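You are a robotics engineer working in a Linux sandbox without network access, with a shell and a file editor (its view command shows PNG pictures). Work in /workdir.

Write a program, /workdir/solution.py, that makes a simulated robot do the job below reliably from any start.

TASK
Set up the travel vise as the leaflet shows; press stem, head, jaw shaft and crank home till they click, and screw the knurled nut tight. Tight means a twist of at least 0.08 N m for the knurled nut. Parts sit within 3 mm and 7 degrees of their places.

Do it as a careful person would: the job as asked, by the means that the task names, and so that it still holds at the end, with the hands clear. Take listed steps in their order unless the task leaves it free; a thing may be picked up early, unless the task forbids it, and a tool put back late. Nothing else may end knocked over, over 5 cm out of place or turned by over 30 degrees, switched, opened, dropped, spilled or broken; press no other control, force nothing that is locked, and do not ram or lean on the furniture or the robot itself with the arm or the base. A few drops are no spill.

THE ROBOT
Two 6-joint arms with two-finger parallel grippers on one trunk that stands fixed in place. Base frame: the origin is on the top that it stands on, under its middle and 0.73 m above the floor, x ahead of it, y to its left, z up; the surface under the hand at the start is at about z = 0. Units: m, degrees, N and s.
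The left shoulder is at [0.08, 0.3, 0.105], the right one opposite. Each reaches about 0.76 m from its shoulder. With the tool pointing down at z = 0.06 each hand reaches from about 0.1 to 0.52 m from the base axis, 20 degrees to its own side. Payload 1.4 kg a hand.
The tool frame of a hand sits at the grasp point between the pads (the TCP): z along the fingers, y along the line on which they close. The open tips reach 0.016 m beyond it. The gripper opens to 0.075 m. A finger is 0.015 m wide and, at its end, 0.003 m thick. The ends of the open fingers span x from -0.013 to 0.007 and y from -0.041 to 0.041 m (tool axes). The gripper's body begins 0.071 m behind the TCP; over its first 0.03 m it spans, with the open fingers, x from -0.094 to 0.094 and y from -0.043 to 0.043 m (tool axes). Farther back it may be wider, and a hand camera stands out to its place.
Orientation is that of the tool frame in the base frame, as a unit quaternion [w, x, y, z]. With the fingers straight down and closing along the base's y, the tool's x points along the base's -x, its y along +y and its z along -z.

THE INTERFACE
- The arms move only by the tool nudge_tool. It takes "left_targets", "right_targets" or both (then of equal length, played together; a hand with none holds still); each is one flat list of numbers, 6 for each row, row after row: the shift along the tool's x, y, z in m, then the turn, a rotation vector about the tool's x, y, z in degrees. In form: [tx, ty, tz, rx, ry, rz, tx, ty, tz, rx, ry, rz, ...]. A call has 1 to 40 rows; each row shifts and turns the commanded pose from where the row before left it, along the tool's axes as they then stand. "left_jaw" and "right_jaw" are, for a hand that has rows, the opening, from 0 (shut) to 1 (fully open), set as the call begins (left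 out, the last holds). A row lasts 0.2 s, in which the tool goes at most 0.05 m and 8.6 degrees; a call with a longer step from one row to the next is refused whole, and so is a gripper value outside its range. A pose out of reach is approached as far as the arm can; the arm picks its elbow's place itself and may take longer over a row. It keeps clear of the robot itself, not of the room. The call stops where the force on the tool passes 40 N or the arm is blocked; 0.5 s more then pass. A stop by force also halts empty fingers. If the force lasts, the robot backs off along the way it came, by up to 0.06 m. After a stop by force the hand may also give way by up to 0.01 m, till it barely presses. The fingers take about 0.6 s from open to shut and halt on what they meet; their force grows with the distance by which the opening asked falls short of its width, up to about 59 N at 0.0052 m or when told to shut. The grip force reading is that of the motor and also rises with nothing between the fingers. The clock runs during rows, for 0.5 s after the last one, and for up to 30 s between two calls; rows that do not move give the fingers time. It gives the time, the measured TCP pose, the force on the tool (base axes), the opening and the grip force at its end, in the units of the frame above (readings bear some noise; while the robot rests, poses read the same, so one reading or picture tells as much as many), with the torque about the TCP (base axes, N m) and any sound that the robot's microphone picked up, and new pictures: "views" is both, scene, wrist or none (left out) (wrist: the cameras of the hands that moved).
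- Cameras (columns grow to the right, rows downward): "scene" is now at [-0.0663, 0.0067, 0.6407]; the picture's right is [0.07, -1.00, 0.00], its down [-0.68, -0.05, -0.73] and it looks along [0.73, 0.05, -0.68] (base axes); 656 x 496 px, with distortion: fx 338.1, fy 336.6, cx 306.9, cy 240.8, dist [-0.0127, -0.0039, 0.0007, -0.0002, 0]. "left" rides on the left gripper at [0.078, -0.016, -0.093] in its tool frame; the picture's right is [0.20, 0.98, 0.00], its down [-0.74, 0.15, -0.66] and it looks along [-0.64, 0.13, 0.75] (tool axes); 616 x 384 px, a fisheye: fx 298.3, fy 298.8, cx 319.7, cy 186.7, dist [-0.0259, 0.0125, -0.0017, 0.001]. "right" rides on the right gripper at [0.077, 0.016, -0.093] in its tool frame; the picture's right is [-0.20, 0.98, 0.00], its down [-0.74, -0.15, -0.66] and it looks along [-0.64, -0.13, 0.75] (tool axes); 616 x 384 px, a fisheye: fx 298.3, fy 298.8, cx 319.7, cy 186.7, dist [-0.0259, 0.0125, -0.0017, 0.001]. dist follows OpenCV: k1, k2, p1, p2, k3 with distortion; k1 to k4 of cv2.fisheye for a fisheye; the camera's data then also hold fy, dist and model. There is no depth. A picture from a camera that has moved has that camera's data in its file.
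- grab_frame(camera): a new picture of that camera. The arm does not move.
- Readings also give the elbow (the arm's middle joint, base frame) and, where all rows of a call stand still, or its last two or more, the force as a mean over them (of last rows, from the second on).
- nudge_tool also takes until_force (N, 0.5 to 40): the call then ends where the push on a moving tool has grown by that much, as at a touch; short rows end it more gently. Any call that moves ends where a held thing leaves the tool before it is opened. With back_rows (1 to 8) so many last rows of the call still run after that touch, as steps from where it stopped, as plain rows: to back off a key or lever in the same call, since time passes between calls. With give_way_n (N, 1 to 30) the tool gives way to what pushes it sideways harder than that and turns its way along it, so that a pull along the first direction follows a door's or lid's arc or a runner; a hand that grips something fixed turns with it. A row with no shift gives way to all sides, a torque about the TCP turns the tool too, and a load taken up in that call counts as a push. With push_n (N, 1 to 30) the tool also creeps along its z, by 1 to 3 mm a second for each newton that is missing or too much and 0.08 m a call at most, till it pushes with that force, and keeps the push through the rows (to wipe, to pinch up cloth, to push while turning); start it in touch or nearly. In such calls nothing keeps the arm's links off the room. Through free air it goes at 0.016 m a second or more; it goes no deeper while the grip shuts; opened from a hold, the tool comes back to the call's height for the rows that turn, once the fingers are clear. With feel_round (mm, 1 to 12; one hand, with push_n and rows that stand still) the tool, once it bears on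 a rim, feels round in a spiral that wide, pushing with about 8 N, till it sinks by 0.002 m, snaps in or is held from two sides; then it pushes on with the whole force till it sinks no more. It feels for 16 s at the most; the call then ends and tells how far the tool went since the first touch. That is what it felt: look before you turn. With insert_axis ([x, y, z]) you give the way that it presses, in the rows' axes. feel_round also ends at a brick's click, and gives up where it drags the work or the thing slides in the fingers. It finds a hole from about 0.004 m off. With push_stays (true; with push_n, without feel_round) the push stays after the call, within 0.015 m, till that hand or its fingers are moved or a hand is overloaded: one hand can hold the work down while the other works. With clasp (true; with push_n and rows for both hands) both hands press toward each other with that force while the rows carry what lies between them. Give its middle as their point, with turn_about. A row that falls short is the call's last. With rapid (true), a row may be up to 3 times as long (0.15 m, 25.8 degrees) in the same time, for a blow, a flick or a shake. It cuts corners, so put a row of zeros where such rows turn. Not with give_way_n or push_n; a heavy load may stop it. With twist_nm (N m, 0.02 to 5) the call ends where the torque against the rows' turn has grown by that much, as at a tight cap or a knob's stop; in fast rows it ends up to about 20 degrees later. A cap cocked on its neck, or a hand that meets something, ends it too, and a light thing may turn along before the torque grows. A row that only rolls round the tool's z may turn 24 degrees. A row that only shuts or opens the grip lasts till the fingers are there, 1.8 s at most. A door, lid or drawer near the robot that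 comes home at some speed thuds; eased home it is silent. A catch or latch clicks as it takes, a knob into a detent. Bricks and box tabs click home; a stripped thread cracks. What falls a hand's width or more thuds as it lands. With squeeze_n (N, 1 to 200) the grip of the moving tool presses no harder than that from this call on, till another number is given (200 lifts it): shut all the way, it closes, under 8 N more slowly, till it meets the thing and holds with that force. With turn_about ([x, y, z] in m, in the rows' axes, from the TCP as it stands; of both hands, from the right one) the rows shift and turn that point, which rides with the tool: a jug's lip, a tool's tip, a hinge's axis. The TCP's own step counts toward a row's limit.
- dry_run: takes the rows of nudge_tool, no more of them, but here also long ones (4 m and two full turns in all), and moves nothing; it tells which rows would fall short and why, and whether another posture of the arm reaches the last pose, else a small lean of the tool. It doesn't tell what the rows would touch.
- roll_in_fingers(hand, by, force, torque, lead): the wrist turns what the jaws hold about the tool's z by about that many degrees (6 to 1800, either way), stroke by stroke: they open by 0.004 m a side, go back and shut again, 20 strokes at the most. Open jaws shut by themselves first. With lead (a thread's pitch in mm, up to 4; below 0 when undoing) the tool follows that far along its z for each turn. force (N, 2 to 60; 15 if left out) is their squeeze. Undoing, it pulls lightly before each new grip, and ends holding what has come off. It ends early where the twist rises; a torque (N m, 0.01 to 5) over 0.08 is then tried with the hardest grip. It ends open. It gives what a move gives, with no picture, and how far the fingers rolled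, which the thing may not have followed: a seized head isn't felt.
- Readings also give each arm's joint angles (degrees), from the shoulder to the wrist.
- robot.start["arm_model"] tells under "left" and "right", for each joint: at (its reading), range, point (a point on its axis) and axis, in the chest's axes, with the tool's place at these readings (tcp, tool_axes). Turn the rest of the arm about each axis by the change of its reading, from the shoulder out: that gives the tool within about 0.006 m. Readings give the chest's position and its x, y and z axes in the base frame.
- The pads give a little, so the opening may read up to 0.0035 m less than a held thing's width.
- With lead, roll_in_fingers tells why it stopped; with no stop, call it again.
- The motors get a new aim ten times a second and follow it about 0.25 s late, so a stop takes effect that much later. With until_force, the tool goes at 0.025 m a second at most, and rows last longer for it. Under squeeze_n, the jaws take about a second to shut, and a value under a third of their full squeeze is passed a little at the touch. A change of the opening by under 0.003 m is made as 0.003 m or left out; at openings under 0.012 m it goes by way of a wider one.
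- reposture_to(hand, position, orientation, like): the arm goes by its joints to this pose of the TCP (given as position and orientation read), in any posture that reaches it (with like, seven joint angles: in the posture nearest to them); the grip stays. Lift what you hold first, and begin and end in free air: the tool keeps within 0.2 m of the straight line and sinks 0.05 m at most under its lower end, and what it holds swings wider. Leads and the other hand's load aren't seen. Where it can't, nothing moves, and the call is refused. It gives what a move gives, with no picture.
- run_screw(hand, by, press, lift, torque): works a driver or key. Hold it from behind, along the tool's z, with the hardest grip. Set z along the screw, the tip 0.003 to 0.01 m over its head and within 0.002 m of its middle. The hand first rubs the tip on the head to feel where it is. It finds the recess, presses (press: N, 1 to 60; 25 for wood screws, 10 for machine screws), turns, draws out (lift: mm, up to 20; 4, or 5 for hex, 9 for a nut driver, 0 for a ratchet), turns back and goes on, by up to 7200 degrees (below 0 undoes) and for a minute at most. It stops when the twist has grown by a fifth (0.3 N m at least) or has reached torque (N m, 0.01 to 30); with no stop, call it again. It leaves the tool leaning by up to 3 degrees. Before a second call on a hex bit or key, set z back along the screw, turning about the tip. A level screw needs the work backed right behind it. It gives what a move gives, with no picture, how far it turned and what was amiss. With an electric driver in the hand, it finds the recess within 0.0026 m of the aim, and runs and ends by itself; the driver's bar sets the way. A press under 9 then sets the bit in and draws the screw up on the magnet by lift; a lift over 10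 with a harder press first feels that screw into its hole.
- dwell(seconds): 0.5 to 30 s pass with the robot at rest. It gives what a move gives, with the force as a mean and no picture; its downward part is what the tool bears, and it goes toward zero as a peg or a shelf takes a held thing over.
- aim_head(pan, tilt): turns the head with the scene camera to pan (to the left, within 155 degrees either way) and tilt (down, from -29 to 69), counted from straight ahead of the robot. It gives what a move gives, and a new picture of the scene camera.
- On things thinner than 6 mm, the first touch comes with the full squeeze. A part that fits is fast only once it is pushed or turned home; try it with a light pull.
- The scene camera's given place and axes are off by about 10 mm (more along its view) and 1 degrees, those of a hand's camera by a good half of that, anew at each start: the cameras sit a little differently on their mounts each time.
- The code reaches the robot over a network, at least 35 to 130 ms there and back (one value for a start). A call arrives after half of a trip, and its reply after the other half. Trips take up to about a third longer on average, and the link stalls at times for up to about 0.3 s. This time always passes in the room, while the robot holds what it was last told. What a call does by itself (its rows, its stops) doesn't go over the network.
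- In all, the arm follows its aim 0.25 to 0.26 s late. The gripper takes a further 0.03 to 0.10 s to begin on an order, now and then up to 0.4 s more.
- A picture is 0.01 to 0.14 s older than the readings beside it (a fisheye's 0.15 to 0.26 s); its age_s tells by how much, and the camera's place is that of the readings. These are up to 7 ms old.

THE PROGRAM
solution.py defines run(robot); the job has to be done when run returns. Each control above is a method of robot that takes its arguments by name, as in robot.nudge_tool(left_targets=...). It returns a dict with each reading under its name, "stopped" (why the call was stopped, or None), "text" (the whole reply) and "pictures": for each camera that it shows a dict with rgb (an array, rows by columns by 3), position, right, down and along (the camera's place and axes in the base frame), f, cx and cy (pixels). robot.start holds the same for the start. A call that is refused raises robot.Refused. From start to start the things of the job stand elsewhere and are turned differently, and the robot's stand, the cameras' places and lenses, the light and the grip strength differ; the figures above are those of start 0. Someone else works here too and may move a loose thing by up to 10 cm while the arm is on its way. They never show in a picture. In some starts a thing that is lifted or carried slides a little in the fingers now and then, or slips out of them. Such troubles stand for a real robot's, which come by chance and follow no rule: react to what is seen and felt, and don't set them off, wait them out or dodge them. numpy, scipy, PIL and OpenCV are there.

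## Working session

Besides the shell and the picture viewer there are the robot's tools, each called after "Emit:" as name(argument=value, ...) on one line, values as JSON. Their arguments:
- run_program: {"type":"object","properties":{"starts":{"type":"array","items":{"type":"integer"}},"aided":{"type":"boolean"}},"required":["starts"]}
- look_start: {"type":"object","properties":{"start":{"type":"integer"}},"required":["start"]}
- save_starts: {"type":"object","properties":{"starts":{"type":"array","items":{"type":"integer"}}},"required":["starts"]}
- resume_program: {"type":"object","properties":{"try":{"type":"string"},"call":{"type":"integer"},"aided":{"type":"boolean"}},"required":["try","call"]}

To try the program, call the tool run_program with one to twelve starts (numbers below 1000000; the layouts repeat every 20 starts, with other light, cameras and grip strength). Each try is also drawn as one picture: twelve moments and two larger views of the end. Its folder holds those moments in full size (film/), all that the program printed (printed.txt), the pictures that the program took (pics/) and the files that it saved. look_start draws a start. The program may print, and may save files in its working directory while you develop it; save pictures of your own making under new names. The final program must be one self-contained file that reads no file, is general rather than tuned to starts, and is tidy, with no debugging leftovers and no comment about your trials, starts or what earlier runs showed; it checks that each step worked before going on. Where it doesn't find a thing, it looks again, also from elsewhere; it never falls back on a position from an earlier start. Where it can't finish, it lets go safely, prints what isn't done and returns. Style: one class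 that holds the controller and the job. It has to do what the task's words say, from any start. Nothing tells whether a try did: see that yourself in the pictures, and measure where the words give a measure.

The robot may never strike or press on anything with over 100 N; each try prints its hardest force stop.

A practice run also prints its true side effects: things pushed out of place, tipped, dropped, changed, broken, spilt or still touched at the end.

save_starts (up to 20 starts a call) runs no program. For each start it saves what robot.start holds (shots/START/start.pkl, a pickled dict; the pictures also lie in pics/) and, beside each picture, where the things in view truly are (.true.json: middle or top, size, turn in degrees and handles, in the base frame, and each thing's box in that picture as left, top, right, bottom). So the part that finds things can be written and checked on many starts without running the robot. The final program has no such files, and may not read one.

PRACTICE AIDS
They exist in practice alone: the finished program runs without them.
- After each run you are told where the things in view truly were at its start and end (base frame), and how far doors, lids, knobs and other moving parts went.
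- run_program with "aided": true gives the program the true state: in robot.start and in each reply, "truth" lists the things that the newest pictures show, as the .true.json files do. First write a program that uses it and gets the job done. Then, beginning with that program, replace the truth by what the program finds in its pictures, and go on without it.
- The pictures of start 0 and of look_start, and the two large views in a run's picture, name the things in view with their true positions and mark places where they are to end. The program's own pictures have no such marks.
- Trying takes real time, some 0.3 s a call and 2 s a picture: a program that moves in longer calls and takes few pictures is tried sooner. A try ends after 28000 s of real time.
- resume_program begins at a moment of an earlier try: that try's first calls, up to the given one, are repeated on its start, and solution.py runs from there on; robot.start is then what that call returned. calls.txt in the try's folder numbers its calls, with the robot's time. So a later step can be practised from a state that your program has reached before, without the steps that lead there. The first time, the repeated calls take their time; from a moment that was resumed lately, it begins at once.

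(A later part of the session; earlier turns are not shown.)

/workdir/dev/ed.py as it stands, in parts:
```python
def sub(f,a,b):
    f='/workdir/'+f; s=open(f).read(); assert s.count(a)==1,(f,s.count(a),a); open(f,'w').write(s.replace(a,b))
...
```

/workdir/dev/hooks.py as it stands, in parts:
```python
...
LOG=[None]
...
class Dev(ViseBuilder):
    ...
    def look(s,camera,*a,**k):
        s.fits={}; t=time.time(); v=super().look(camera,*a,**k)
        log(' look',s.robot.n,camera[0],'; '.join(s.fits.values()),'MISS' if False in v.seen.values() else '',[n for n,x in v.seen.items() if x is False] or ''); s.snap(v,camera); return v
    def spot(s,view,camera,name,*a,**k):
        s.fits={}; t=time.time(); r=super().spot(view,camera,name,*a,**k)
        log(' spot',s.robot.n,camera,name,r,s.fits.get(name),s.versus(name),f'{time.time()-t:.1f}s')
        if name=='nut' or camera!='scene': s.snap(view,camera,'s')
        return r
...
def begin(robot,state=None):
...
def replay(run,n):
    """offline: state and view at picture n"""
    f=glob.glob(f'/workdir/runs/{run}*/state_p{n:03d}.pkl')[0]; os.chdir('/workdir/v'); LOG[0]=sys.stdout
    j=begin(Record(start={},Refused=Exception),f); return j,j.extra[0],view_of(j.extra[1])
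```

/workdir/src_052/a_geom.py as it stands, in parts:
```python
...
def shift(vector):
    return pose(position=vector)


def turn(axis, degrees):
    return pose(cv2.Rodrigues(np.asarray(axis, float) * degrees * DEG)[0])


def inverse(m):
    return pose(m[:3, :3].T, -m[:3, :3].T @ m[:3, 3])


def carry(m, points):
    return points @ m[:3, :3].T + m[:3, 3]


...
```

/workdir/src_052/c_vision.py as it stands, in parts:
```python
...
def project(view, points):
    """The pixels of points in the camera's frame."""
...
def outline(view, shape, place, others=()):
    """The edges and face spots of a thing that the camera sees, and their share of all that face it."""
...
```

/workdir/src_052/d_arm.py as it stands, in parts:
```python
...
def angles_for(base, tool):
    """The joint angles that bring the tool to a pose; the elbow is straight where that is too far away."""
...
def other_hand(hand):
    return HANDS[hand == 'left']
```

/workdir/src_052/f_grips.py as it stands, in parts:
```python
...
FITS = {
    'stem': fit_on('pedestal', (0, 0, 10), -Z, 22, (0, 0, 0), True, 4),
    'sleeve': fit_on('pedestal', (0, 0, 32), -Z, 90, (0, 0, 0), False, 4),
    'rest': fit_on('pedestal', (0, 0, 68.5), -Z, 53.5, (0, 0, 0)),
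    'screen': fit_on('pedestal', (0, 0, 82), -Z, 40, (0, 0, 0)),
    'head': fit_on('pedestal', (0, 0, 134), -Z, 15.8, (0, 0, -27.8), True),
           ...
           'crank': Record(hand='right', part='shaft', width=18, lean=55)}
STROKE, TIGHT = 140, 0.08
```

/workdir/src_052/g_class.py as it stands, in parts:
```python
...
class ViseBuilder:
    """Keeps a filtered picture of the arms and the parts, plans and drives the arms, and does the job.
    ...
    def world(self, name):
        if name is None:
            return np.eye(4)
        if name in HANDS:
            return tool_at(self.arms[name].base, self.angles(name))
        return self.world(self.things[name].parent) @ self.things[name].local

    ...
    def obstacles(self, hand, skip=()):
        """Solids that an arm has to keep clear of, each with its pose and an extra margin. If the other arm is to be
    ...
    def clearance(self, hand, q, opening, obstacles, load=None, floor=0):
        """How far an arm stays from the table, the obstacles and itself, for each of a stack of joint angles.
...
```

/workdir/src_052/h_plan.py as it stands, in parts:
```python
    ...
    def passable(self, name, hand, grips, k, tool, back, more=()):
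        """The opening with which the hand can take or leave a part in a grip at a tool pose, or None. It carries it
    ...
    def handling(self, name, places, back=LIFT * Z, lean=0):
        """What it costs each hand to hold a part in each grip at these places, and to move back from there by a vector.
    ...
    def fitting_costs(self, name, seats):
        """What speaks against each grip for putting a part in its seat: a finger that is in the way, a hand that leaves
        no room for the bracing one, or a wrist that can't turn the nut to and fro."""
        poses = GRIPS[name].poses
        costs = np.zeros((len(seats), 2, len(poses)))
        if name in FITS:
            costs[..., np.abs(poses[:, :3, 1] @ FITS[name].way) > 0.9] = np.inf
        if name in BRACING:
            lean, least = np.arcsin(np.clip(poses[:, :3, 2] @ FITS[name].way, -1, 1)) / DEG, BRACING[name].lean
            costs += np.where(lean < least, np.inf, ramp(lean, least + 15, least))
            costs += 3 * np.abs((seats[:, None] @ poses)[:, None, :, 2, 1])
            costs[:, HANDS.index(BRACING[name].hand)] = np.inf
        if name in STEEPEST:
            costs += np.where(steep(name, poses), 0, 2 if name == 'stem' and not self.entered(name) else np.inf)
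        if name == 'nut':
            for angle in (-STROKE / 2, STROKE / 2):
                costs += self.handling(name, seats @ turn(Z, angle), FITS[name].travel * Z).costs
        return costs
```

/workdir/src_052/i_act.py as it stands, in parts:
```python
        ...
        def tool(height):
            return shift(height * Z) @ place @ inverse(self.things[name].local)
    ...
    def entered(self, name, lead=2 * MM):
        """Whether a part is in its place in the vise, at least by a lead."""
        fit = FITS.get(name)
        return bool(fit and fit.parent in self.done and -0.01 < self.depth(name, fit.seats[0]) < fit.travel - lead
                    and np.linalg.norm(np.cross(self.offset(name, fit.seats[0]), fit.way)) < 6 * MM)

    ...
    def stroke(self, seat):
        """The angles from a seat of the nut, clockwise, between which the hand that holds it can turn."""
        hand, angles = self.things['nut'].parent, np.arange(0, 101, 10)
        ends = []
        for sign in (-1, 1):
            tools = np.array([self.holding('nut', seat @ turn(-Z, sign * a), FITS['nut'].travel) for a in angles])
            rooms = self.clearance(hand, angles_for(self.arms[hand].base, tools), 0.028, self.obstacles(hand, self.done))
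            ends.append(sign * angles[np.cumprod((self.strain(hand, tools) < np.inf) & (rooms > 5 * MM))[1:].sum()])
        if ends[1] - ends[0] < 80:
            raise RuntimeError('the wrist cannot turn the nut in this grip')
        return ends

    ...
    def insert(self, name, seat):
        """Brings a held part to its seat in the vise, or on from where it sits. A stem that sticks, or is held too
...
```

```bash
cd /workdir; cat dev/hooks.py dev/env.py dev/full.sh dev/rdrop.sh dev/mk.py dev/sum.py dev/t37.py dev/z.py dev/m.py dev/ed.py
```

```text
"""dev wrappers: logging, overlays, checkpoints"""
exec(open("/workdir/dev/env.py").read())
import os
def fmt(t): return np.round(np.asarray(t)*np.r_[[57.3]*3,[1000]*3],1).tolist()
LOG=[None]
def log(*a):
    if LOG[0] is None: LOG[0]=open('log.txt','a')
    print(*a,file=LOG[0],flush=True)
class Spy:
    def __init__(s,r,n=0): s.r=r; s.n=n; s.start=r.start; s.Refused=r.Refused; s.truth=r.start.get('truth'); s.t=0
    def __getattr__(s,k):
        f=getattr(s.r,k)
        def g(**kw):
            rep=f(**kw)
            if k!='dry_run' or True: s.n+=1
            if rep.get('truth') and rep.get('pictures'): s.truth=rep['truth']
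            s.t=rep.get('t',s.t); s.last=rep
            extra=[l for l in rep['text'].split('\n') if any(w in l.lower() for w in('sound','click','thud','reach','stopp','slip','roll','crack','heard','left the'))]
            if extra or rep.get('stopped'): log('   #',s.n,k,rep.get('stopped'),' | '.join(extra)[:400])
            return rep
        return g
class Dev(ViseBuilder):
    npic=0
    def picture(s,c):
        v=super().picture(c); v.n=s.robot.n; s.dump(f'p{v.n:03d}',(c,s.robot.last['pictures'][c])); return v
    def absorb(s,name,eye,fit):
        s.fits=getattr(s,'fits',{}); tw=to_twist(inverse(s.world(name))@s.world(eye)@fit.place); s.fits[name]=f"{name[:4]} {quality(fit)*100:.0f}"; b=inverse(s.world(eye))@s.world(name)@shift(s.shape(name).middle if name not in HANDS else 0*X)
        super().absorb(name,eye,fit); g=gap(b,inverse(s.world(eye))@s.world(name)@shift(s.shape(name).middle if name not in HANDS else 0*X))
        if g[0]>.0005 or g[1]>.7: s.fits[name]+=f' d{g[0]*1000:.1f},{g[1]:.1f}'
    def snap(s,view,camera,tag=''):
        im=cv2.resize(gam(view.rgb[...,::-1],.8),None,fx=2,fy=2,interpolation=cv2.INTER_CUBIC); back=inverse(s.world(EYES[camera]))
        for n in s.bodies():
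            o=outline(view,s.shape(n),back@s.world(n),s.screens(camera,n)); st=getattr(view,'seen',{}).get(n)
            for p in o.pixels: cv2.circle(im,tuple(np.rint((p*2+.5)*16).astype(int)),10,{True:(0,255,0),False:(0,0,255),None:(255,0,255)}[st],-1,cv2.LINE_AA,4)
        if view.fisheye: im=im[::-1,::-1]
        cv2.imwrite(f'o{s.robot.n:03d}_{camera}{tag}.jpg',im)
    def look(s,camera,*a,**k):
        s.fits={}; t=time.time(); v=super().look(camera,*a,**k)
        log(' look',s.robot.n,camera[0],'; '.join(s.fits.values()),'MISS' if False in v.seen.values() else '',[n for n,x in v.seen.items() if x is False] or ''); s.snap(v,camera); return v
    def spot(s,view,camera,name,*a,**k):
        s.fits={}; t=time.time(); r=super().spot(view,camera,name,*a,**k)
        log(' spot',s.robot.n,camera,name,r,s.fits.get(name),s.versus(name),f'{time.time()-t:.1f}s')
        if name=='nut' or camera!='scene': s.snap(view,camera,'s')
        return r
    def versus(s,name):
        if name not in s.things: return ''
        W=s.world(name); c=carry(W,MODELS[name].middle)*1000; out=f'at {np.round(c,1).tolist()} yaw {heading(W):.1f}'
        for t in s.robot.truth or []:
            if t['name']==TRUE.get(name): out+=f" err {np.round(c-np.array(t['centre'])*1000,1).tolist()} tyaw {t['yaw']} tilt {t['tilt']}"
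        return out
    def route(s,hand,goal,*o):
        t=time.time(); p=super().route(hand,goal,*o)
        if p is None and o[-1] or time.time()-t>2: log(' route',hand,p and len(p),f'{time.time()-t:.1f}s')
        return p
    def report(s,name,seat,depth,tag=''):
        d=s.depth(name,seat); f=FITS[name]; a=s.offset(name,seat); a=a[np.abs(f.way)<.5]; r=to_twist(inverse(s.world(f.parent)@seat)@s.world(name))[:3]/DEG
        log(f'  {s.robot.n} {tag} at {d*1000:.1f} side {np.round(a*1000,1).tolist()} rot {np.round(r,1).tolist()}')
    trace=None
    def push(s,hand,tool,force,*a):
        super().push(hand,tool,force,*a)
        if s.trace: s.trace.append(f'{s.depth(*s.trace[0])*1000:.1f}'+(f'/{np.linalg.norm(force):.0f}N' if np.linalg.norm(force)>.4 else ''))
    def traced(s,f,name,seat,*a):
        s.trace=[(name,seat)]
        try: return f(name,seat,*a)
        finally:
            t=s.trace[1:]; s.trace=None; s.report(name,seat,0,f.__name__+' '+' '.join(t if len(t)<14 or f.__name__=='press' else t[:3]+['..']+t[-9:]))
    def feed(s,*a): return s.traced(super().feed,*a)
    def seek(s,*a): return s.traced(super().seek,*a)
    def press(s,*a): return s.traced(super().press,*a)
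    def plan(s,name,*a):
        t=time.time(); m=super().plan(name,*a)
        if m is None: log('PLAN',name,'NONE'); return m
        T=s.world(name)@GRIPS[name].poses[m.grip]
        log('PLAN',name,m.hand,'grip',m.grip,'seat',m.seat,f'cost {m.cost:.1f} open {m.opening*1000:.0f} q',np.round(angles_for(s.arms[m.hand].base,T)/DEG).tolist(),'->',np.round(angles_for(s.arms[m.hand].base,m.place@GRIPS[name].poses[m.grip])/DEG).tolist(),np.round(m.place[:3,3]*1000).tolist(),f'{time.time()-t:.1f}s'); return m
    def set_jaw(s,hand,o,**k):
        n=s.held(hand); super().set_jaw(hand,o,**k)
        if o==0 and not getattr(s,'quiet',0): log(' jaw',s.robot.n,hand,f'{o*1000:.0f} -> {s.arms[hand].opening*1000:.1f}',s.now[hand+'_grasp_force'])
    def settle(s,hand,tool,*a,**k):
        n=s.robot.n; super().settle(hand,tool,*a,**k); m=to_twist(inverse(tool)@s.world(hand))
        if np.linalg.norm(m[3:])>0.002: log(' settle',n,s.robot.n,fmt(m))
    def dump(s,tag,extra=None):
        d={k:v for k,v in s.__dict__.items() if k!='robot'}; d['now']={k:v for k,v in s.now.items() if k!='pictures'}; d['extra']=extra
        for a in s.arms.values(): a.lens=Record(**{k:getattr(a.lens,k) for k in('focal','centre','dist','fisheye','size')}) if s.robot.n>2 else a.lens
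        pickle.dump((s.robot.n,d),open(f'state_{tag}.pkl','wb'))
    def save(s,tag):
        s.dump(tag); log('== checkpoint',tag,'call',s.robot.n,'t',s.robot.t,'offs',[np.round(a.offset/DEG,1).tolist() for a in s.arms.values()])
    def swing(s,seat,angle,depth,force=0):
        T=super().swing(seat,angle,depth,force); a=s.arms[s.things['nut'].parent]; tw=to_twist(inverse(tool_at(a.base,a.q))@tool_at(a.base,a.aim))[:3]
        s.__dict__.setdefault('sw',[]).append((angle,T,-(tool_at(a.base,a.q)[:3,:3]@tw)[2]/DEG,s.depth('nut',seat)*1000)); return T
    def start_thread(s,seat):
        s.sw=[]; r=super().start_thread(seat); log('  thread',r,' '.join(f'{a}:{d:.1f}' for a,T,L,d in s.sw)); return r
    def screw(s,seat):
        s.sw=[]; s.quiet=True
        try: return super().screw(seat)
        finally:
            s.quiet=False; w=np.array(s.sw+[(0,0,0,0)]); pickle.dump(w,open('screw.pkl','wb')); w=w[:-1]; f=w[w[:,0]>w[:,0].min()] if len(w) else w
            if len(f): log(f'  screw {len(f)} steps range {w[:,0].min()}..{w[:,0].max()} T {np.median(f[:,1]):.3f}+-{f[:-7,1].std():.3f} first {np.round(f[:8,1]*100)} last {np.round(f[-9:,1]*100)} L {np.median(f[:,2]):.2f}+-{f[:-7,2].std():.2f} {np.round(f[-9:,2],1)}')
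    def leave(s,name,depth):
        r=super().leave(name,depth); s.report(name,FITS[name].seats[0],0,f'left {r}'); return r
    def insert(s,name,seat):
        s.save(name+'held'); return super().insert(name,seat)
    drops={}
    def follow(s,hand,path,opening):
        n=s.held(hand)
        if s.drops.get(n):
            f=s.drops[n].pop(0); k=min(int(f*(len(path)-1)),len(path)-2); t=f*(len(path)-1)-k
            super().follow(hand,path[:k+1]+[path[k]+t*(path[k+1]-path[k])],opening); log('TROUBLE forced drop',n,np.round(s.world(n)[:3,3]*1000))
            s.drive({hand:[s.arms[hand].aim,s.arms[hand].aim]},**{hand+'_jaw':1.0}); s.set_jaw(hand,0); raise RuntimeError('dropped')
        if n:
            z=max(tool_at(s.arms[hand].base,np.linspace(a,b,10))[:,2,3].max() for a,b in zip(path,path[1:]))
            if z>.2: log(' high',n,f'{z*1000:.0f}',len(path))
        super().follow(hand,path,opening)
    def attempt(s,action,*a,**k):
        def act(*a):
            try: return action(*a)
            except Exception as e:
                import traceback; log('TROUBLE',s.robot.n,e if isinstance(e,RuntimeError) else 'BUG '+repr(e)+str(traceback.extract_tb(e.__traceback__)[-1].line),' < '.join(f.name for f in traceback.extract_tb(e.__traceback__)[:0:-1])); s.save(f't{s.robot.n}'); raise
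        r=super().attempt(act,*a,**k); n=a[0] if a else action.__name__
        log('STEP',n,r,s.versus(n if a else 'pedestal'))
        if r: 
            s.done.append(n) if a else s.done.append('pedestal') if n=='set_pedestal' else 0
            s.save(n); s.done.pop() if a or n=='set_pedestal' else 0
        return r
    def recover(s):
        try: super().recover()
        except Exception as e:
            import traceback; log('TROUBLE in recover',s.robot.n,e if isinstance(e,RuntimeError) else 'BUG '+repr(e)+str(traceback.extract_tb(e.__traceback__)[-1].line),' < '.join(f.name for f in traceback.extract_tb(e.__traceback__)[:0:-1])); raise
    def go_on(s):
        for name in ('pedestal',*FITS):
            if name in s.done: continue
            if not (s.attempt(s.mount,name) if name in FITS else s.attempt(s.set_pedestal)): break
            s.done.append(name)
        s.attempt(s.clear_hands,tries=3)
def begin(robot,state=None):
    if state is None: return Dev(Spy(robot))
    n,d=pickle.load(open(state,'rb')); j=Dev.__new__(Dev); j.__dict__.update(d); j.robot=Spy(robot,n)
    for k,v in dict(staged={n:[] for n in LOOKS},helper=None,steady_aim=None,move=None,clicked=set(),penalties={n:np.zeros((2,len(g.poses))) for n,g in GRIPS.items()}).items(): j.__dict__.setdefault(k,v)
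    if any(p.shape[1]!=len(GRIPS[n].poses) for n,p in j.penalties.items()): j.penalties={n:np.zeros((2,len(g.poses))) for n,g in GRIPS.items()}; j.move=None
    for h,a in j.arms.items():
        a.__dict__.setdefault('trail',[])
        if not hasattr(a,'lens'): a.lens=view_of(pickle.load(open('/workdir/shots/0/start.pkl','rb'))['pictures'][h])
    return j

def replay(run,n):
    """offline: state and view at picture n"""
    f=glob.glob(f'/workdir/runs/{run}*/state_p{n:03d}.pkl')[0]; os.chdir('/workdir/v'); LOG[0]=sys.stdout
    j=begin(Record(start={},Refused=Exception),f); return j,j.extra[0],view_of(j.extra[1])
import os; os.environ["OMP_NUM_THREADS"]=os.environ["OPENBLAS_NUM_THREADS"]="1"
import sys,pickle,json,time,glob; sys.path.insert(0,'/workdir/dev')
from show import tile,gam
SRC=''.join(open(f).read() for f in sorted(glob.glob('/workdir/src/[a-y]_*.py')))
_f=f'/tmp/src_{__import__("zlib").crc32(SRC.encode())}.py'; open(_f,'w').write(SRC); exec(compile(SRC,_f,'exec'))
np.set_printoptions(precision=2,suppress=True,linewidth=170)
def overlay(view,items,zoom=4,pad=12,size=None,g=.75,others=()):
    S=[outline(view,s,p,others) for s,p in items]; px=np.vstack([s.pixels for s in S])
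    if len(px)==0: return np.zeros((size[1],size[0],3),np.uint8) if size else None
    lo=px.min(0)-pad;hi=px.max(0)+pad
    if size: zoom=min(size[0]/(hi-lo)[0],size[1]/(hi-lo)[1],8); wh=np.array(size)
    else: wh=((hi-lo)*zoom).astype(int)
    c=(lo+hi)/2; sg=-1 if view.fisheye else 1
    A=np.c_[np.eye(2)*zoom*sg,wh/2-c*zoom*sg]
    im=cv2.warpAffine(gam(view.rgb[...,::-1],g),A,tuple(int(x) for x in wh),flags=cv2.INTER_CUBIC)
    for s in S:
        for p,o in zip(s.pixels,s.outer): cv2.circle(im,tuple(np.rint((A@np.r_[p,1])*16).astype(int)),14,(0,255,0) if o else (255,0,255),-1,cv2.LINE_AA,4)
    return im
TRUE={'pedestal':'vise pedestal','stem':'square stem','sleeve':'brass sleeve','rest':'bobbin rest','screen':'sight screen','head':'vise head','shaft':'jaw shaft','crank':'rotary crank','nut':'knurled nut'}
def true_pose(n,t):
    R=turn(Z,t['yaw'])
    if n=='head': R=R@turn(X,90)
    if n=='shaft': R=R@turn(Z,180)
    if n=='crank': R=R@turn(Z,90)@turn(X,-90)@turn(X,-7.1)
    return shift(t['centre'])@R@shift(-MODELS[n].middle)
#!/bin/bash
cat > /workdir/solution.py <<'F'
import sys; sys.path.insert(0,'/workdir/dev')
from hooks import *
def run(robot):
    try: begin(robot).build()
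    except Exception:
        import traceback; log(traceback.format_exc())
F
#!/bin/bash
# rdrop.sh K : K random forced drops a start
cat > /workdir/solution.py <<G
import sys; sys.path.insert(0,'/workdir/dev')
from hooks import *
def run(robot):
    s=int(os.getcwd().split('start')[-1]); r=np.random.default_rng(s); names=['pedestal',*FITS]
    j=begin(robot); j.drops={names[(s*$1+k)%9]:[r.uniform(.3,1)] for k in range($1)}; log('drops',j.drops)
    j.build()
G
"""mk.py RUN TAG step step ... : writes a dev driver that resumes from a checkpoint"""
import sys,glob,pickle
sys.path.insert(0,'/workdir/dev')
run,tag,*steps=sys.argv[1:]
f=glob.glob(f'/workdir/runs/{run}*/state_{tag}.pkl')[0]
body=''.join(f'        {s}\n' for s in steps)
open('/workdir/solution.py','w').write(f'''import sys; sys.path.insert(0,'/workdir/dev')
from hooks import *
def run(robot):
    j=begin(robot,'{f}')
    def ins(name):
        m=j.move; j.move=None; ViseBuilder.insert(j,name,FITS[name].seats[m.seat]); j.leave(name,0); j.done.append(name); log(j.versus(name)); j.save(name)
    try:
{body}    except Exception:
        import traceback; log(traceback.format_exc())
''')
from hooks import *
print(f.split('/state')[0].replace('/workdir/',''),'call',pickle.load(open(f,'rb'))[0])
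"""sum.py [N runs | run ids]: compact summary of the last runs"""
import sys,glob,re,os
runs=sorted(glob.glob('/workdir/runs/*')); a=sys.argv[1:] or ['1']
runs=runs[-int(a[0]):] if len(a[0])<3 else [r for r in runs if os.path.basename(r)[:3] in a]
for r in runs:
    out=[]; line=''; t0=0; n0=0
    for l in open(r+'/log.txt'):
        w=l.split()
        if not w: continue
        if w[0]=='PLAN': line+=' '+(w[2][0].upper()+('>' if w[6]=='None' else '') if w[2]!='NONE' else 'NONE')
        elif w[0]=='route' and w[2]=='None': line+='~'
        elif w[0]=='high': line+=' high'+w[2]
        elif 'seek' in w[:2]: line+=' seek'
        elif w[0]=='thread': line+=' thread'+w[1][0]
        elif w[0]=='screw': line+=' '+' '.join(w[:3])+' '+re.search(r'last \[(.*?)\]',l)[1].replace('.','').replace('  ',' ')[-20:]
        elif len(w)>1 and w[1]=='press': line+=' '+re.findall(r'\d+N',l)[-1]
        elif len(w)>1 and w[1]=='left' and w[0].isdigit(): line+=f' [{w[2][0]}{w[4]}]'
        elif w[0]=='spot' and w[4]=='False': line+='?'
        elif w[0]=='#' and 'thud' in l: line+=' THUD'
        elif w[0]=='TROUBLE': line+='\n   !! '+l[8:].strip().replace('; the commanded pose is now the measured one','')[:170]+'\n   '
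        elif w[0]=='STEP': step=w[1][:6]+('' if w[2]=='True' else ' FAILED')
        elif w[0]=='==' and w[2] in('overview','set_pedestal','stem','sleeve','rest','screen','head','shaft','crank','nut','clear_hands'):
            n=int(w[4]); out.append(f'{line.strip()} ={w[2][:6]}({n-n0})' if line else ''); line=''; n0=n
        elif 'Error' in l or 'File' in l: line+='\n'+l.rstrip()[:150]
    print(os.path.basename(r),'; '.join(o for o in out if o),line)
from hooks import *
os.chdir('/workdir/v'); LOG[0]=sys.stdout
run,tag,n=sys.argv[1:]
j=begin(Record(start={},Refused=Exception),f'/workdir/runs/{run}/state_{tag}.pkl')
W=j.world(n); print(np.round(W[:3,3]*1000),W[2,:3],heading(W),j.things[n].rough)
first=j.handling(n,W[None]); g=GRIPS[n]
for h,hand in enumerate(HANDS):
    for k in np.argsort(first.costs[0,h])[:5]:
        if first.costs[0,h,k]==np.inf: continue
        T=first.tool(0,k); q=angles_for(j.arms[hand].base,T); ob=j.obstacles(hand,(n,other_hand(hand)))+j.clutter; own=j.clearance(hand,q[None],g.widths[k]+.012,[],floor=1)[0]
        print(hand,k,first.costs[0,h,k].round(1),np.round(q/DEG),j.passable(n,hand,g,k,T,LIFT*Z),round(own*1000),[(i,round(c*1000)) for i,o in enumerate(ob) if (c:=j.clearance(hand,q[None],g.widths[k]+.012,[o],floor=1)[0])<min(.004,own)],len(ob)-len(j.clutter))
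print([(b,np.round(j.world(b)[:2,3]*1000).tolist()) for b in j.bodies()]); print([np.round(c[0][0].middle[:2]*1000).tolist() for c in j.clutter]); j.plan(n)
"""zoomed overlay: z.py RUN part zoom n n ..  (raw | overlay) around part's point"""
import sys; sys.path.insert(0,'/workdir/dev')
from hooks import *
run,part,half,*ns=sys.argv[1:]; half=float(half); rows=[]
part,*pt=part.split(':'); pt=np.array([float(x) for x in pt[0].split(',')])*MM if pt else MODELS[part].middle
for n in ns:
    j,c,v=replay(run,int(n)); ViseBuilder.look(j,c,view=v); back=inverse(j.world(EYES[c]))
    P=carry(back@j.world(part),pt); px=project(v,P); z=300/(half*MM/np.linalg.norm(P)*v.focal[0]); sg=-1 if v.fisheye else 1
    A=np.c_[np.eye(2)*z*sg,np.array([300,220])-px*z*sg]
    raw=cv2.warpAffine(gam(v.rgb[...,::-1],.6),A,(600,440),flags=cv2.INTER_CUBIC); im=raw.copy()
    for k,b in enumerate(j.bodies()):
        if b in LOOKS:
            o=outline(v,j.shape(b),back@j.world(b),j.screens(c,b))
            for p in o.pixels: cv2.circle(im,tuple(np.rint((A@np.r_[p,1])*16).astype(int)),18,[(0,255,0),(255,0,255),(0,255,255)][list(LOOKS).index(b)%3],-1,cv2.LINE_AA,4)
    cv2.putText(raw,n,(5,20),0,.7,(0,255,255),2); rows.append(np.hstack([raw,im]))
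cv2.imwrite('/workdir/v/a.jpg',np.vstack(rows))
"""montage: m.py run n n n ... (overlay numbers)"""
import sys,glob,cv2,numpy as np
import os
if os.path.exists('/workdir/v/a.jpg'): os.remove('/workdir/v/a.jpg')
d=glob.glob(f'/workdir/runs/{sys.argv[1]}*')[0]; ims=[]
for n in sys.argv[2:]:
    f=sorted(glob.glob(f'{d}/o{int(n):03d}_*.jpg'))
    if not f: continue
    f=f[-1]; im=cv2.imread(f)
    if 'scene' in f: im=cv2.resize(im,(1016,768))[:,108:908]
    else: im=im[:,216:1016]
    im=cv2.resize(im,(600,576),interpolation=cv2.INTER_AREA); cv2.putText(im,n,(5,20),0,.7,(0,255,255),2); ims.append(im)
c=min(3,len(ims)) if len(ims)!=4 else 2
while len(ims)%c: ims.append(ims[0]*0)
cv2.imwrite('/workdir/v/a.jpg',np.vstack([np.hstack(ims[i:i+c]) for i in range(0,len(ims),c)]))
def sub(f,a,b):
    f='/workdir/'+f; s=open(f).read(); assert s.count(a)==1,(f,s.count(a),a); open(f,'w').write(s.replace(a,b))
def add(f,t): open('/workdir/'+f,'a').write(t)
```

```bash
cd /workdir; cat > dev/t40.py <<'E'
"""crop around a part's estimated place: t40.py part HALF run:n run:n ..."""
from hooks import *
part,half,*items=sys.argv[1:]; half=float(half); ims=[]
for it in items:
    run,n=it.split(':'); j,c,v=replay(run,int(n)); LOG[0]=open('/dev/null','w')
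    if part not in j.things: print(it,'unknown'); continue
    ViseBuilder.look(j,c,view=v); p=carry(j.world(part),LOOKS[part].anchor)
    r=ViseBuilder.spot(j,v,c,part,p,.06,True); W=j.world(part); back=inverse(j.world(EYES[c]))
    P=carry(back@W,MODELS[part].middle); px=project(v,P); z=150/(half*MM/np.linalg.norm(P)*v.focal[0]); sg=-1 if v.fisheye else 1
    A=np.c_[np.eye(2)*z*sg,np.array([150,150])-px*z*sg]
    raw=cv2.warpAffine(gam(v.rgb[...,::-1],.7),A,(300,300),flags=cv2.INTER_CUBIC); im=raw.copy()
    for q in outline(v,MODELS[part],back@W).pixels: cv2.circle(im,tuple(np.rint((A@np.r_[q,1])*16).astype(int)),18,(0,255,0),-1,cv2.LINE_AA,4)
    cv2.putText(raw,it[-7:],(5,20),0,.6,(0,255,255),2); ims.append(np.vstack([raw,im])); print(it,r,np.round(W[2,:3],2),np.round(np.linalg.norm(P)*1000))
cv2.imwrite('/workdir/v/a.jpg',np.hstack(ims))
E
cd dev; python t40.py nut 18 052_start29:1109 052_start29:1343 052_start29:1787 052_start35:901 052_start35:978 052_start24:1023
```

```text
052_start29:1109 True [-0. -0.  1.] 170.0
052_start29:1343 True [-0. -0.  1.] 173.0
052_start29:1787 True [ 0. -0. -1.] 171.0
052_start35:901 True [ 0. -0. -1.] 166.0
052_start35:978 True [-0. -0.  1.] 165.0
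052_start24:1023 True [ 1.  0. -0.] 171.0
```

View /workdir/v/a.jpg

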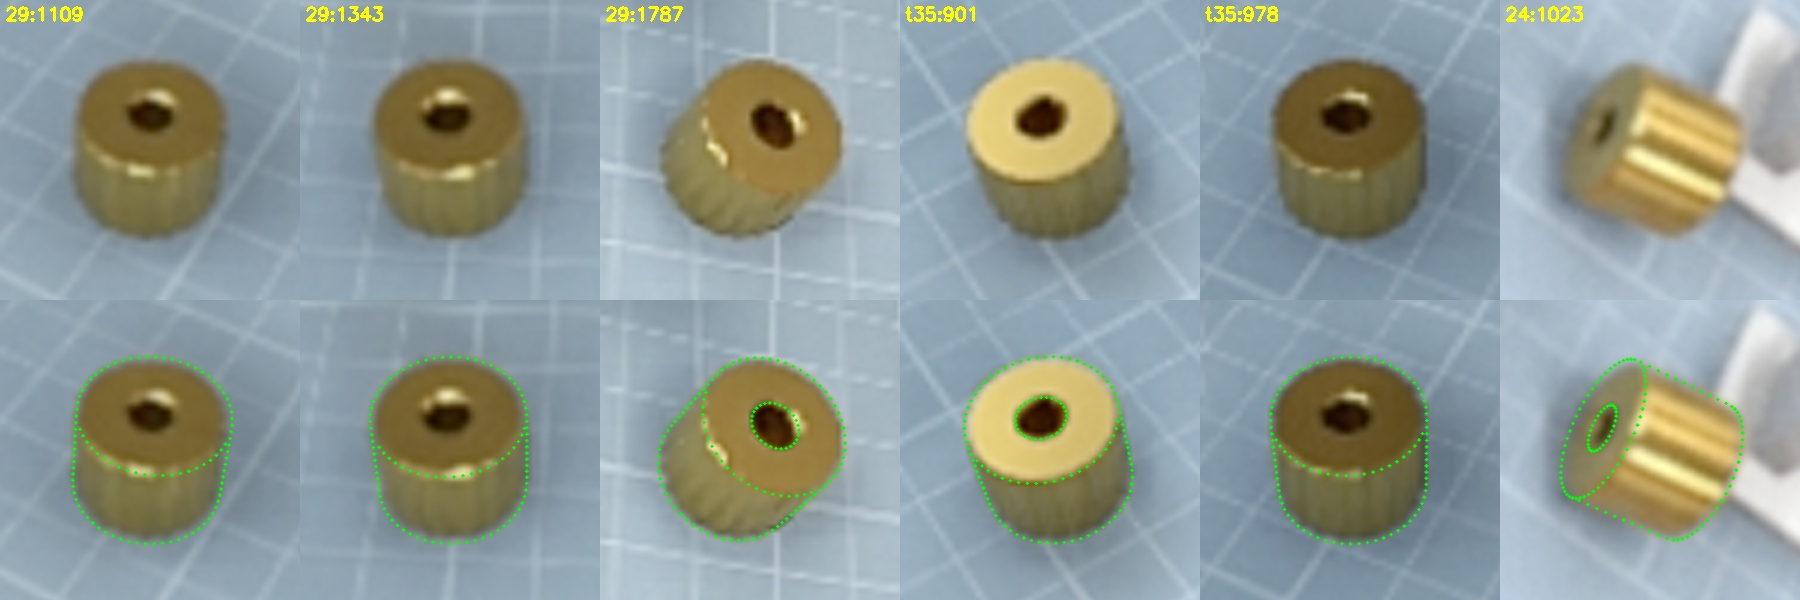

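```bash
cd /workdir/dev; grep -n "PLAN nut\|TROUBLE\|spot.*nut" ../runs/052_start24/log.txt | tail -32 | cut -c1-170; python t37.py 052_start24 p1054 nut; python t37.py 052_start24 t1196 nut
```

```text
572:PLAN nut NONE
578: spot 1976 left nut True nut 86 d2.2,1.1 at [419.1, -2.2, 6.5] yaw -1.1 err [11.1, -1.2, -0.5] tyaw -174.0 tilt 0 0.3s
579:PLAN nut NONE
586: spot 2006 left nut True nut 87 d1.8,0.7 at [321.2, 199.3, 6.3] yaw -0.8 err [13.2, 1.3, -0.7] tyaw -173.0 tilt 0 0.4s
587:PLAN nut NONE
593: spot 2035 left nut True nut 86 d2.9,0.2 at [420.3, 201.5, 5.9] yaw -0.5 err [13.3, 2.5, -1.1] tyaw -171.0 tilt 0 0.3s
594:PLAN nut NONE
595:TROUBLE 2035 the nut could not be taken fetch < mount
597:PLAN nut NONE
603: spot 2066 left nut True nut 86 d1.4,1.1 at [367.4, 148.9, 6.3] yaw -0.9 err [13.4, 0.9, -0.7] tyaw -171.0 tilt 0 0.3s
604:PLAN nut NONE
610: spot 2095 left nut True nut 90 d1.8,0.2 at [169.0, 148.6, 6.9] yaw -0.5 err [13.0, 0.6, -0.1] tyaw -170.0 tilt 0 0.3s
611:PLAN nut NONE
617: spot 2127 left nut True nut 84 d2.6,0.4 at [268.5, 149.3, 6.2] yaw 0.5 err [11.5, 1.3, -0.8] tyaw -171.0 tilt 0 0.2s
618:PLAN nut NONE
624: spot 2162 right nut True nut 88 d0.8,0.4 at [421.0, -97.8, 6.5] yaw 0.6 err [11.0, 0.2, -0.5] tyaw -171.0 tilt 0 0.2s
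625:PLAN nut NONE
631: spot 2193 right nut True nut 87 d3.3,0.8 at [418.4, -197.2, 6.1] yaw 0.7 err [10.4, -2.2, -0.9] tyaw -166.0 tilt 0 0.3s
632:PLAN nut NONE
633:TROUBLE 2193 the nut could not be taken fetch < mount
635:PLAN nut NONE
641: spot 2221 left nut True nut 87 d1.8,0.2 at [420.0, 100.1, 6.6] yaw 0.4 err [11.0, -0.9, -0.4] tyaw -169.0 tilt 0 0.2s
642:PLAN nut NONE
648: spot 2254 left nut True nut 88 d2.4,0.2 at [219.5, 199.7, 6.4] yaw -0.2 err [11.5, 1.7, -0.6] tyaw -170.0 tilt 0 0.2s
649:PLAN nut NONE
655: spot 2287 left nut True nut 87 at [169.9, 149.0, 6.6] yaw 0.6 err [11.9, 1.0, -0.4] tyaw -168.0 tilt 0 0.2s
656:PLAN nut NONE
662: spot 2323 left nut True nut 86 d0.8,0.1 at [321.0, 199.9, 6.5] yaw 0.0 err [12.0, 1.9, -0.5] tyaw -168.0 tilt 0 0.3s
663:PLAN nut NONE
669: spot 2358 right nut True nut 88 d1.5,0.5 at [319.2, -99.9, 6.8] yaw -0.8 err [10.2, -0.9, -0.2] tyaw -166.0 tilt 0 0.2s
670:PLAN nut NONE
671:TROUBLE 2358 the nut could not be taken fetch < mount
[ 375. -143.    9.] [1. 0. 0.] 60.039199627596204 True
left 893 1.3 [ -45.   62.   41.   72.  109. -106.] 0.042 30 [] 20
left 894 1.3 [ -42.   59.   51.   63.  119. -104.] 0.042 30 [] 20
left 905 1.7 [-47.  60.  42.  64. 128.  68.] 0.042 30 [] 20
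right 963 0.0 [ 30.  29.  93.  58.  90. -30.] 0.042 30 [] 20
right 889 0.0 [ 24.  13. 114.  37.  78. -34.] 0.042 30 [] 20
right 890 0.0 [ 27.  20. 104.  47.  85. -33.] 0.042 30 [] 20
right 459 0.0 [ 29.  27.  95.  57.  90. -31.] 0.042 30 [] 20
right 1035 0.0 [ 29.  27.  96.  57.  90. -31.] 0.042 30 [] 20
[('leaflet 0', [560.0, 588.0]), ('leaflet 1', [564.0, 26.0]), ('screen', [187.0, -61.0]), ('rest', [187.0, -61.0]), ('cradle', [315.0, 30.0]), ('holder', [500.0, 224.0]), ('stem', [187.0, -60.0]), ('head', [187.0, -61.0]), ('pedestal', [186.0, -61.0]), ('sleeve', [187.0, -61.0]), ('shaft', [191.0, -83.0]), ('crank', [184.0, -40.0]), ('nut', [375.0, -143.0])]
[[305.0, 441.0], [309.0, 355.0], [385.0, 360.0], [376.0, 517.0], [473.0, 446.0]]
PLAN nut NONE
[542. 159.   9.] [ 1.  0. -0.] -22.093637779943414 False
left 907 0.0 [-16.  47.  61.  51.  93.   8.] None 30 [(1, -2)] 20
left 906 0.6 [-15.  37.  81.  32.  95.   8.] 0.042 30 [] 20
left 905 1.5 [-15.  30.  97.  13.  96.   8.] 0.042 30 [] 20
[('leaflet 0', [560.0, 588.0]), ('leaflet 1', [564.0, 27.0]), ('screen', [188.0, -61.0]), ('rest', [188.0, -61.0]), ('cradle', [315.0, 30.0]), ('holder', [500.0, 224.0]), ('stem', [189.0, -60.0]), ('head', [188.0, -61.0]), ('pedestal', [188.0, -61.0]), ('sleeve', [188.0, -61.0]), ('shaft', [192.0, -84.0]), ('crank', [185.0, -40.0]), ('nut', [542.0, 159.0])]
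[[305.0, 441.0], [309.0, 355.0], [385.0, 360.0], [376.0, 517.0]]
PLAN nut NONE
```

```bash
cd /workdir/dev; cat > t41.py <<'E'
from hooks import *
os.chdir('/workdir/v'); LOG[0]=sys.stdout
run,tag,n=sys.argv[1:]
j=begin(Record(start={},Refused=Exception),f'/workdir/runs/{run}/state_{tag}.pkl')
print('offs',[np.round(a.offset/DEG,1).tolist() for a in j.arms.values()],np.round(j.world('head')[:3]*[1,1,1,1000],2))
g,fit,seats=GRIPS[n],FITS[n],np.array(j.seats(n))
last=j.handling(n,seats,seats[0,:3,:3]@-fit.way*(fit.travel+.012)); print(np.isfinite(last.costs).sum((0,2)))
last.costs+=j.fitting_costs(n,seats); print(np.isfinite(last.costs).sum((0,2)),j.entered(n))
for h,hand in enumerate(HANDS):
    c=last.costs[:,h]; ok=0
    for i,f in enumerate(np.argsort(c,axis=None)[:np.isfinite(c).sum()]):
        p,k=np.unravel_index(f,c.shape); T=last.tool(p,k); o=j.passable(n,hand,g,k,T,last.back); ok+=bool(o)
        if i<4:
            q=angles_for(j.arms[hand].base,T); ob=j.obstacles(hand,(n,other_hand(hand)))+j.clutter
            print(hand,p,k,c[p,k].round(1),np.round(q/DEG),o,[(i,round(x*1000,1)) for i,o in enumerate(ob) if (x:=j.clearance(hand,q[None],g.widths[k]+.012,[o],floor=1)[0])<.004])
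    print(hand,'passable',ok)
E
python t41.py 052_start24 t2358 nut; python t41.py 052_start21 crank nut;  python t41.py 052_start29 crank nut
```

```text
offs [[-0.4, 0.4, -1.1, -1.7, -1.6, 1.8], [-0.7, 0.6, -1.2, -1.3, -1.4, -3.9]] [[  0.17   0.99   0.   187.29]
 [ -0.99   0.17  -0.   -61.25]
 [ -0.01  -0.     1.   137.02]]
[1456 1533]
[0 6] False
left passable 0
right 7 952 1.2 [ 61. -10. 106.  64.  87.  -8.] None [(7, np.float64(-2.1)), (11, np.float64(3.7))]
right 1 988 1.2 [ 61. -10. 106.  64.  87.  -8.] None [(7, np.float64(-2.1)), (11, np.float64(3.7))]
right 7 880 1.4 [ 61.  -9. 104.  65.  87.  -8.] None [(7, np.float64(1.5)), (11, np.float64(3.9))]
right 1 916 1.5 [ 61. -10. 105.  65.  87.  -8.] None [(7, np.float64(-0.4))]
right passable 0
offs [[2.7, 0.3, 0.4, 0.2, 2.3, -0.8], [1.1, 0.6, -1.3, -2.4, 0.3, -0.4]] [[  0.23   0.97   0.   183.92]
 [ -0.97   0.23  -0.01 -59.92]
 [ -0.01   0.     1.   134.48]]
[1514 1404]
[ 0 16] False
left passable 0
right 7 952 1.3 [ 61. -10. 107.  63.  85. -11.] None [(4, np.float64(3.1)), (10, np.float64(-2.1))]
right 1 988 1.3 [ 61. -10. 107.  63.  85. -11.] None [(4, np.float64(3.1)), (10, np.float64(-2.1))]
right 9 664 1.6 [ 63. -10. 105.  65.  91.   4.] 0.042 [(10, np.float64(1.5))]
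right 11 124 1.6 [ 63. -10. 105.  65.  91.   4.] 0.042 [(10, np.float64(1.5))]
right passable 12
offs [[0.6, 0.6, -0.6, 2.8, 0.1, 0.6], [0.6, 0.5, -0.6, 1.8, 0.5, -5.3]] [[  0.26   0.96  -0.01 192.94]
 [ -0.96   0.26  -0.01 -58.13]
 [ -0.     0.01   1.   136.09]]
[1533 1769]
[ 4 94] False
left 6 988 1.3 [-70.  15.  80.  65.  91.   5.] None [(6, np.float64(2.1))]
left 0 952 1.3 [-70.  15.  80.  65.  91.   5.] None [(6, np.float64(2.1))]
left 0 880 1.6 [-70.  16.  77.  67.  91.   5.] 0.042 [(6, np.float64(3.1))]
left 6 916 1.6 [-70.  15.  79.  66.  91.   5.] 0.042 [(6, np.float64(3.1))]
left passable 2
right 7 952 0.8 [ 60.  -9. 105.  63.  85. -14.] None [(6, np.float64(-2.1)), (7, np.float64(3.9))]
right 1 988 0.8 [ 60.  -9. 105.  63.  85. -14.] None [(6, np.float64(-2.1)), (7, np.float64(3.9))]
right 2 988 0.9 [ 62.  -8. 105.  64.  96.  16.] None [(4, np.float64(-1.6)), (6, np.float64(-3.5)), (7, np.float64(1.0))]
right 8 952 0.9 [ 62.  -8. 105.  64.  96.  16.] None [(4, np.float64(-1.6)), (6, np.float64(-3.5)), (7, np.float64(1.0))]
right passable 78
```

```bash
cd /workdir/dev; cat > t42.py <<'E'
"""margin of the final grips under perturbed joint offsets"""
from hooks import *
os.chdir('/workdir/v'); LOG[0]=sys.stdout
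order=['set_pedestal',*FITS]; r=np.random.default_rng(1)
for n in sys.argv[1:] or FITS:
    prev=order[order.index(n)-1]; out=[]
    for f in sorted(glob.glob(f'/workdir/runs/05[12]*/state_{prev}.pkl'))[:24]:
        j=begin(Record(start={},Refused=Exception),f)
        for h,a in j.arms.items(): a.offset=np.radians([.8,.7,.9,2.8,2.8,2.8])*r.normal(size=6); a.q=PARKED[h]-a.offset
        j.things['pedestal'].local=shift(r.normal(size=3)*[.003,.003,.002])@j.things['pedestal'].local@turn(Z,2*r.normal())
        g,fit,seats=GRIPS[n],FITS[n],np.array(j.seats(n))
        last=j.handling(n,seats,seats[0,:3,:3]@-fit.way*(fit.travel+.012)); last.costs+=j.fitting_costs(n,seats)
        c=last.costs; ok=[]
        for f_ in np.argsort(c,axis=None)[:min(np.isfinite(c).sum(),150)]:
            p,h,k=np.unravel_index(f_,c.shape)
            if j.passable(n,HANDS[h],g,k,last.tool(p,k),last.back): ok.append(c[p,h,k])
            if len(ok)>=9: break
        out.append(f'{len(ok)}/{ok[0]:.1f}' if ok else '***0')
    print(n,' '.join(out))
E
time python t42.py
```

```text
stem 9/0.0 9/0.0 9/0.0 9/0.0 9/0.0 9/0.0 9/0.0 9/0.0 9/0.0 9/0.0 9/0.0 9/0.0 9/0.0 9/0.0 9/0.0 9/0.0 9/0.0 9/0.0 9/0.0 9/0.0 9/0.0 9/0.0 9/0.0 9/0.0
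sleeve 9/0.0 9/0.0 9/0.0 9/0.0 9/0.0 9/0.0 9/0.0 9/0.0 9/0.0 9/0.0 9/0.0 9/0.0 9/0.0 9/0.0 9/0.0 9/0.0 9/0.0 9/0.0 9/0.0 9/0.0 9/0.0 9/0.0 9/0.0 9/0.0
rest 9/0.0 9/0.0 9/0.0 9/0.0 9/0.0 9/0.0 9/0.0 9/0.0 9/0.0 9/0.0 9/0.0 9/0.0 9/0.0 9/0.0 9/0.0 9/0.0 9/0.0 9/0.0 9/0.0 9/0.0 9/0.0 9/0.0 9/0.0 9/0.0
screen 9/0.0 9/0.0 9/0.0 9/0.0 9/0.0 9/0.0 9/0.0 9/0.0 9/0.0 9/0.0 9/0.0 9/0.0 9/0.0 9/0.0 9/0.0 9/0.0 9/0.0 9/0.0 9/0.0 9/0.0 9/0.0 9/0.0 9/0.0 9/0.0
head 9/0.0 9/0.0 9/0.0 9/0.0 9/0.0 9/0.0 9/0.0 9/0.0 9/0.0 9/0.0 9/0.0 9/0.0 9/0.0 9/0.0 9/0.0 9/0.0 9/0.0 9/0.0 9/0.0 9/0.0 9/0.0 9/0.0 9/0.0 9/0.0
shaft 9/0.1 9/0.1 9/0.0 9/0.2 9/0.2 9/0.0 9/0.2 9/0.2 9/0.2 9/0.1 9/0.1 9/0.2 9/0.1 9/0.1 9/0.1 9/0.1 9/0.0 9/0.1 9/0.1 9/0.2 9/0.2 9/0.1 9/0.1 9/0.0
crank 5/0.1 5/0.1 6/0.0 7/0.0 9/0.0 7/0.0 7/0.0 7/0.1 6/0.0 7/0.0 8/0.1 7/0.0 5/0.0 5/0.1 8/0.0 7/0.1 7/0.1 5/0.1 7/0.0 8/0.0
nut 9/1.2 9/1.4 9/1.6 ***0 9/1.6 9/0.8 9/1.8 9/1.5 ***0 9/1.3 9/1.5 9/1.0 ***0 9/1.8 9/1.3 9/1.8 9/1.3 9/1.0 9/0.7 9/1.6
real	0m25.205s
user	0m24.867s
sys	0m0.143s
```

```bash
cd /workdir; grep -h "  screw" runs/05[012]*/log.txt | cut -c1-60 | awk '{print $2,$5}' | tr '\n' ';'; python - <<'E'
import sys; sys.path.insert(0,'dev')
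from ed import *
sub('src/h_plan.py','''            for angle in (-STROKE / 2, STROKE / 2):
                costs += self.handling(name, seats @ turn(Z, angle), FITS[name].travel * Z).costs
''','''            for sign, (stroke, most) in itertools.product((-1, 1), ((SHORTEST_STROKE + 10, np.inf), (STROKE, 1.5))):
                turned_seats = seats @ turn(Z, sign * stroke / 2)
                costs += np.minimum(self.handling(name, turned_seats, FITS[name].travel * Z).costs / 2, most)
''')
sub('src/f_grips.py','STROKE, TIGHT = 140, 0.08','STROKE, SHORTEST_STROKE, TIGHT = 140, 60, 0.08')
sub('src/i_act.py','if ends[1] - ends[0] < 80:','if ends[1] - ends[0] < SHORTEST_STROKE:')
E
cd dev; python t42.py nut
```

```text
111 -70.0..70.0;112 -70.0..70.0;111 -90.0..70.0;112 -80.0..60.0;111 -90.0..70.0;112 -80.0..80.0;111 -80.0..80.0;112 -80.0..60.0;111 -90.0..70.0;112 -80.0..80.0;111 -80.0..60.0;111 -80.0..60.0;111 -80.0..60.0;112 -80.0..80.0;111 -70.0..70.0;112 -80.0..80.0;116 -80.0..80.0;111 -90.0..70.0;nut 9/0.6 9/2.2 9/1.8 9/0.7 9/0.5 9/0.7 9/0.6 9/1.1 9/0.7 9/0.8 9/0.7 9/0.7 9/0.2 9/0.8 9/1.8 9/0.7 9/2.0 9/1.0 9/0.5 9/1.0
```

```bash
cd /workdir; for d in runs/04[5-9]* runs/05[0-2]*; do grep -h "TROUBLE.*left the tool" $d/log.txt 2>/dev/null | sed "s/.*TROUBLE//; s/; the commanded.*one//; s/the held thing left the tool//" | cut -c1-110 | sed "s|^|$(basename $d) |"; done; ls -d runs/04[5-9]* runs/05[0-2]* | wc -l
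```

```text
045_start0  21 stopped in row 19 (right hand):  drive < follow < travel < put < set_pedestal
046_start1  123 stopped in row 11 (left hand):  drive < follow < travel < insert < insert < mount
047_start2  544 stopped in row 34 (right hand):  drive < follow < follow < travel < put < fetch < mount
047_start2  859 stopped in row 1 (left hand):  drive < glide < settle < settle < put < fetch < mount
047_start32  260 stopped in row 4 (right hand):  drive < follow < follow < travel < insert < insert < mount
047_start32  688 stopped in row 6 (left hand):  drive < follow < follow < travel < insert < insert < mount
047_start5  93 stopped in row 8 (left hand):  drive < follow < follow < travel < put < set_pedestal
051_start1  425 stopped in row 8 (left hand):  drive < follow < follow < travel < insert < insert < mount
051_start1  524 stopped in row 11 (right hand):  drive < follow < follow < travel < insert < insert < mount
051_start14  228 stopped in row 18 (left hand):  drive < follow < follow < travel < insert < insert < mount
051_start16  375 stopped in row 16 (right hand):  drive < follow < follow < travel < insert < insert < mount
051_start16  635 stopped in row 5 (left hand):  drive < follow < follow < travel < insert < insert < mount
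051_start9  449 stopped in row 2 (left hand):  drive < glide < settle < settle < put < fetch < mount
052_start20  576 stopped in row 6 (right hand):  drive < glide < pick < fetch < mount
052_start21  394 stopped in row 38 (right hand):  drive < follow < follow < travel < put < fetch < mount
052_start21  418 stopped in row 9 (right hand):  drive < follow < follow < travel < put < fetch < mount
052_start22  145 stopped in row 25 (left hand):  drive < follow < follow < travel < insert < insert < mount
052_start23  879 stopped in row 5 (right hand):  drive < follow < follow < travel < put < fetch < mount
052_start27  361 stopped in row 6 (left hand):  drive < follow < follow < travel < put < fetch < mount
052_start27  982 stopped in row 1 (right hand):  drive < follow < follow < travel < insert < insert < mount
37
```

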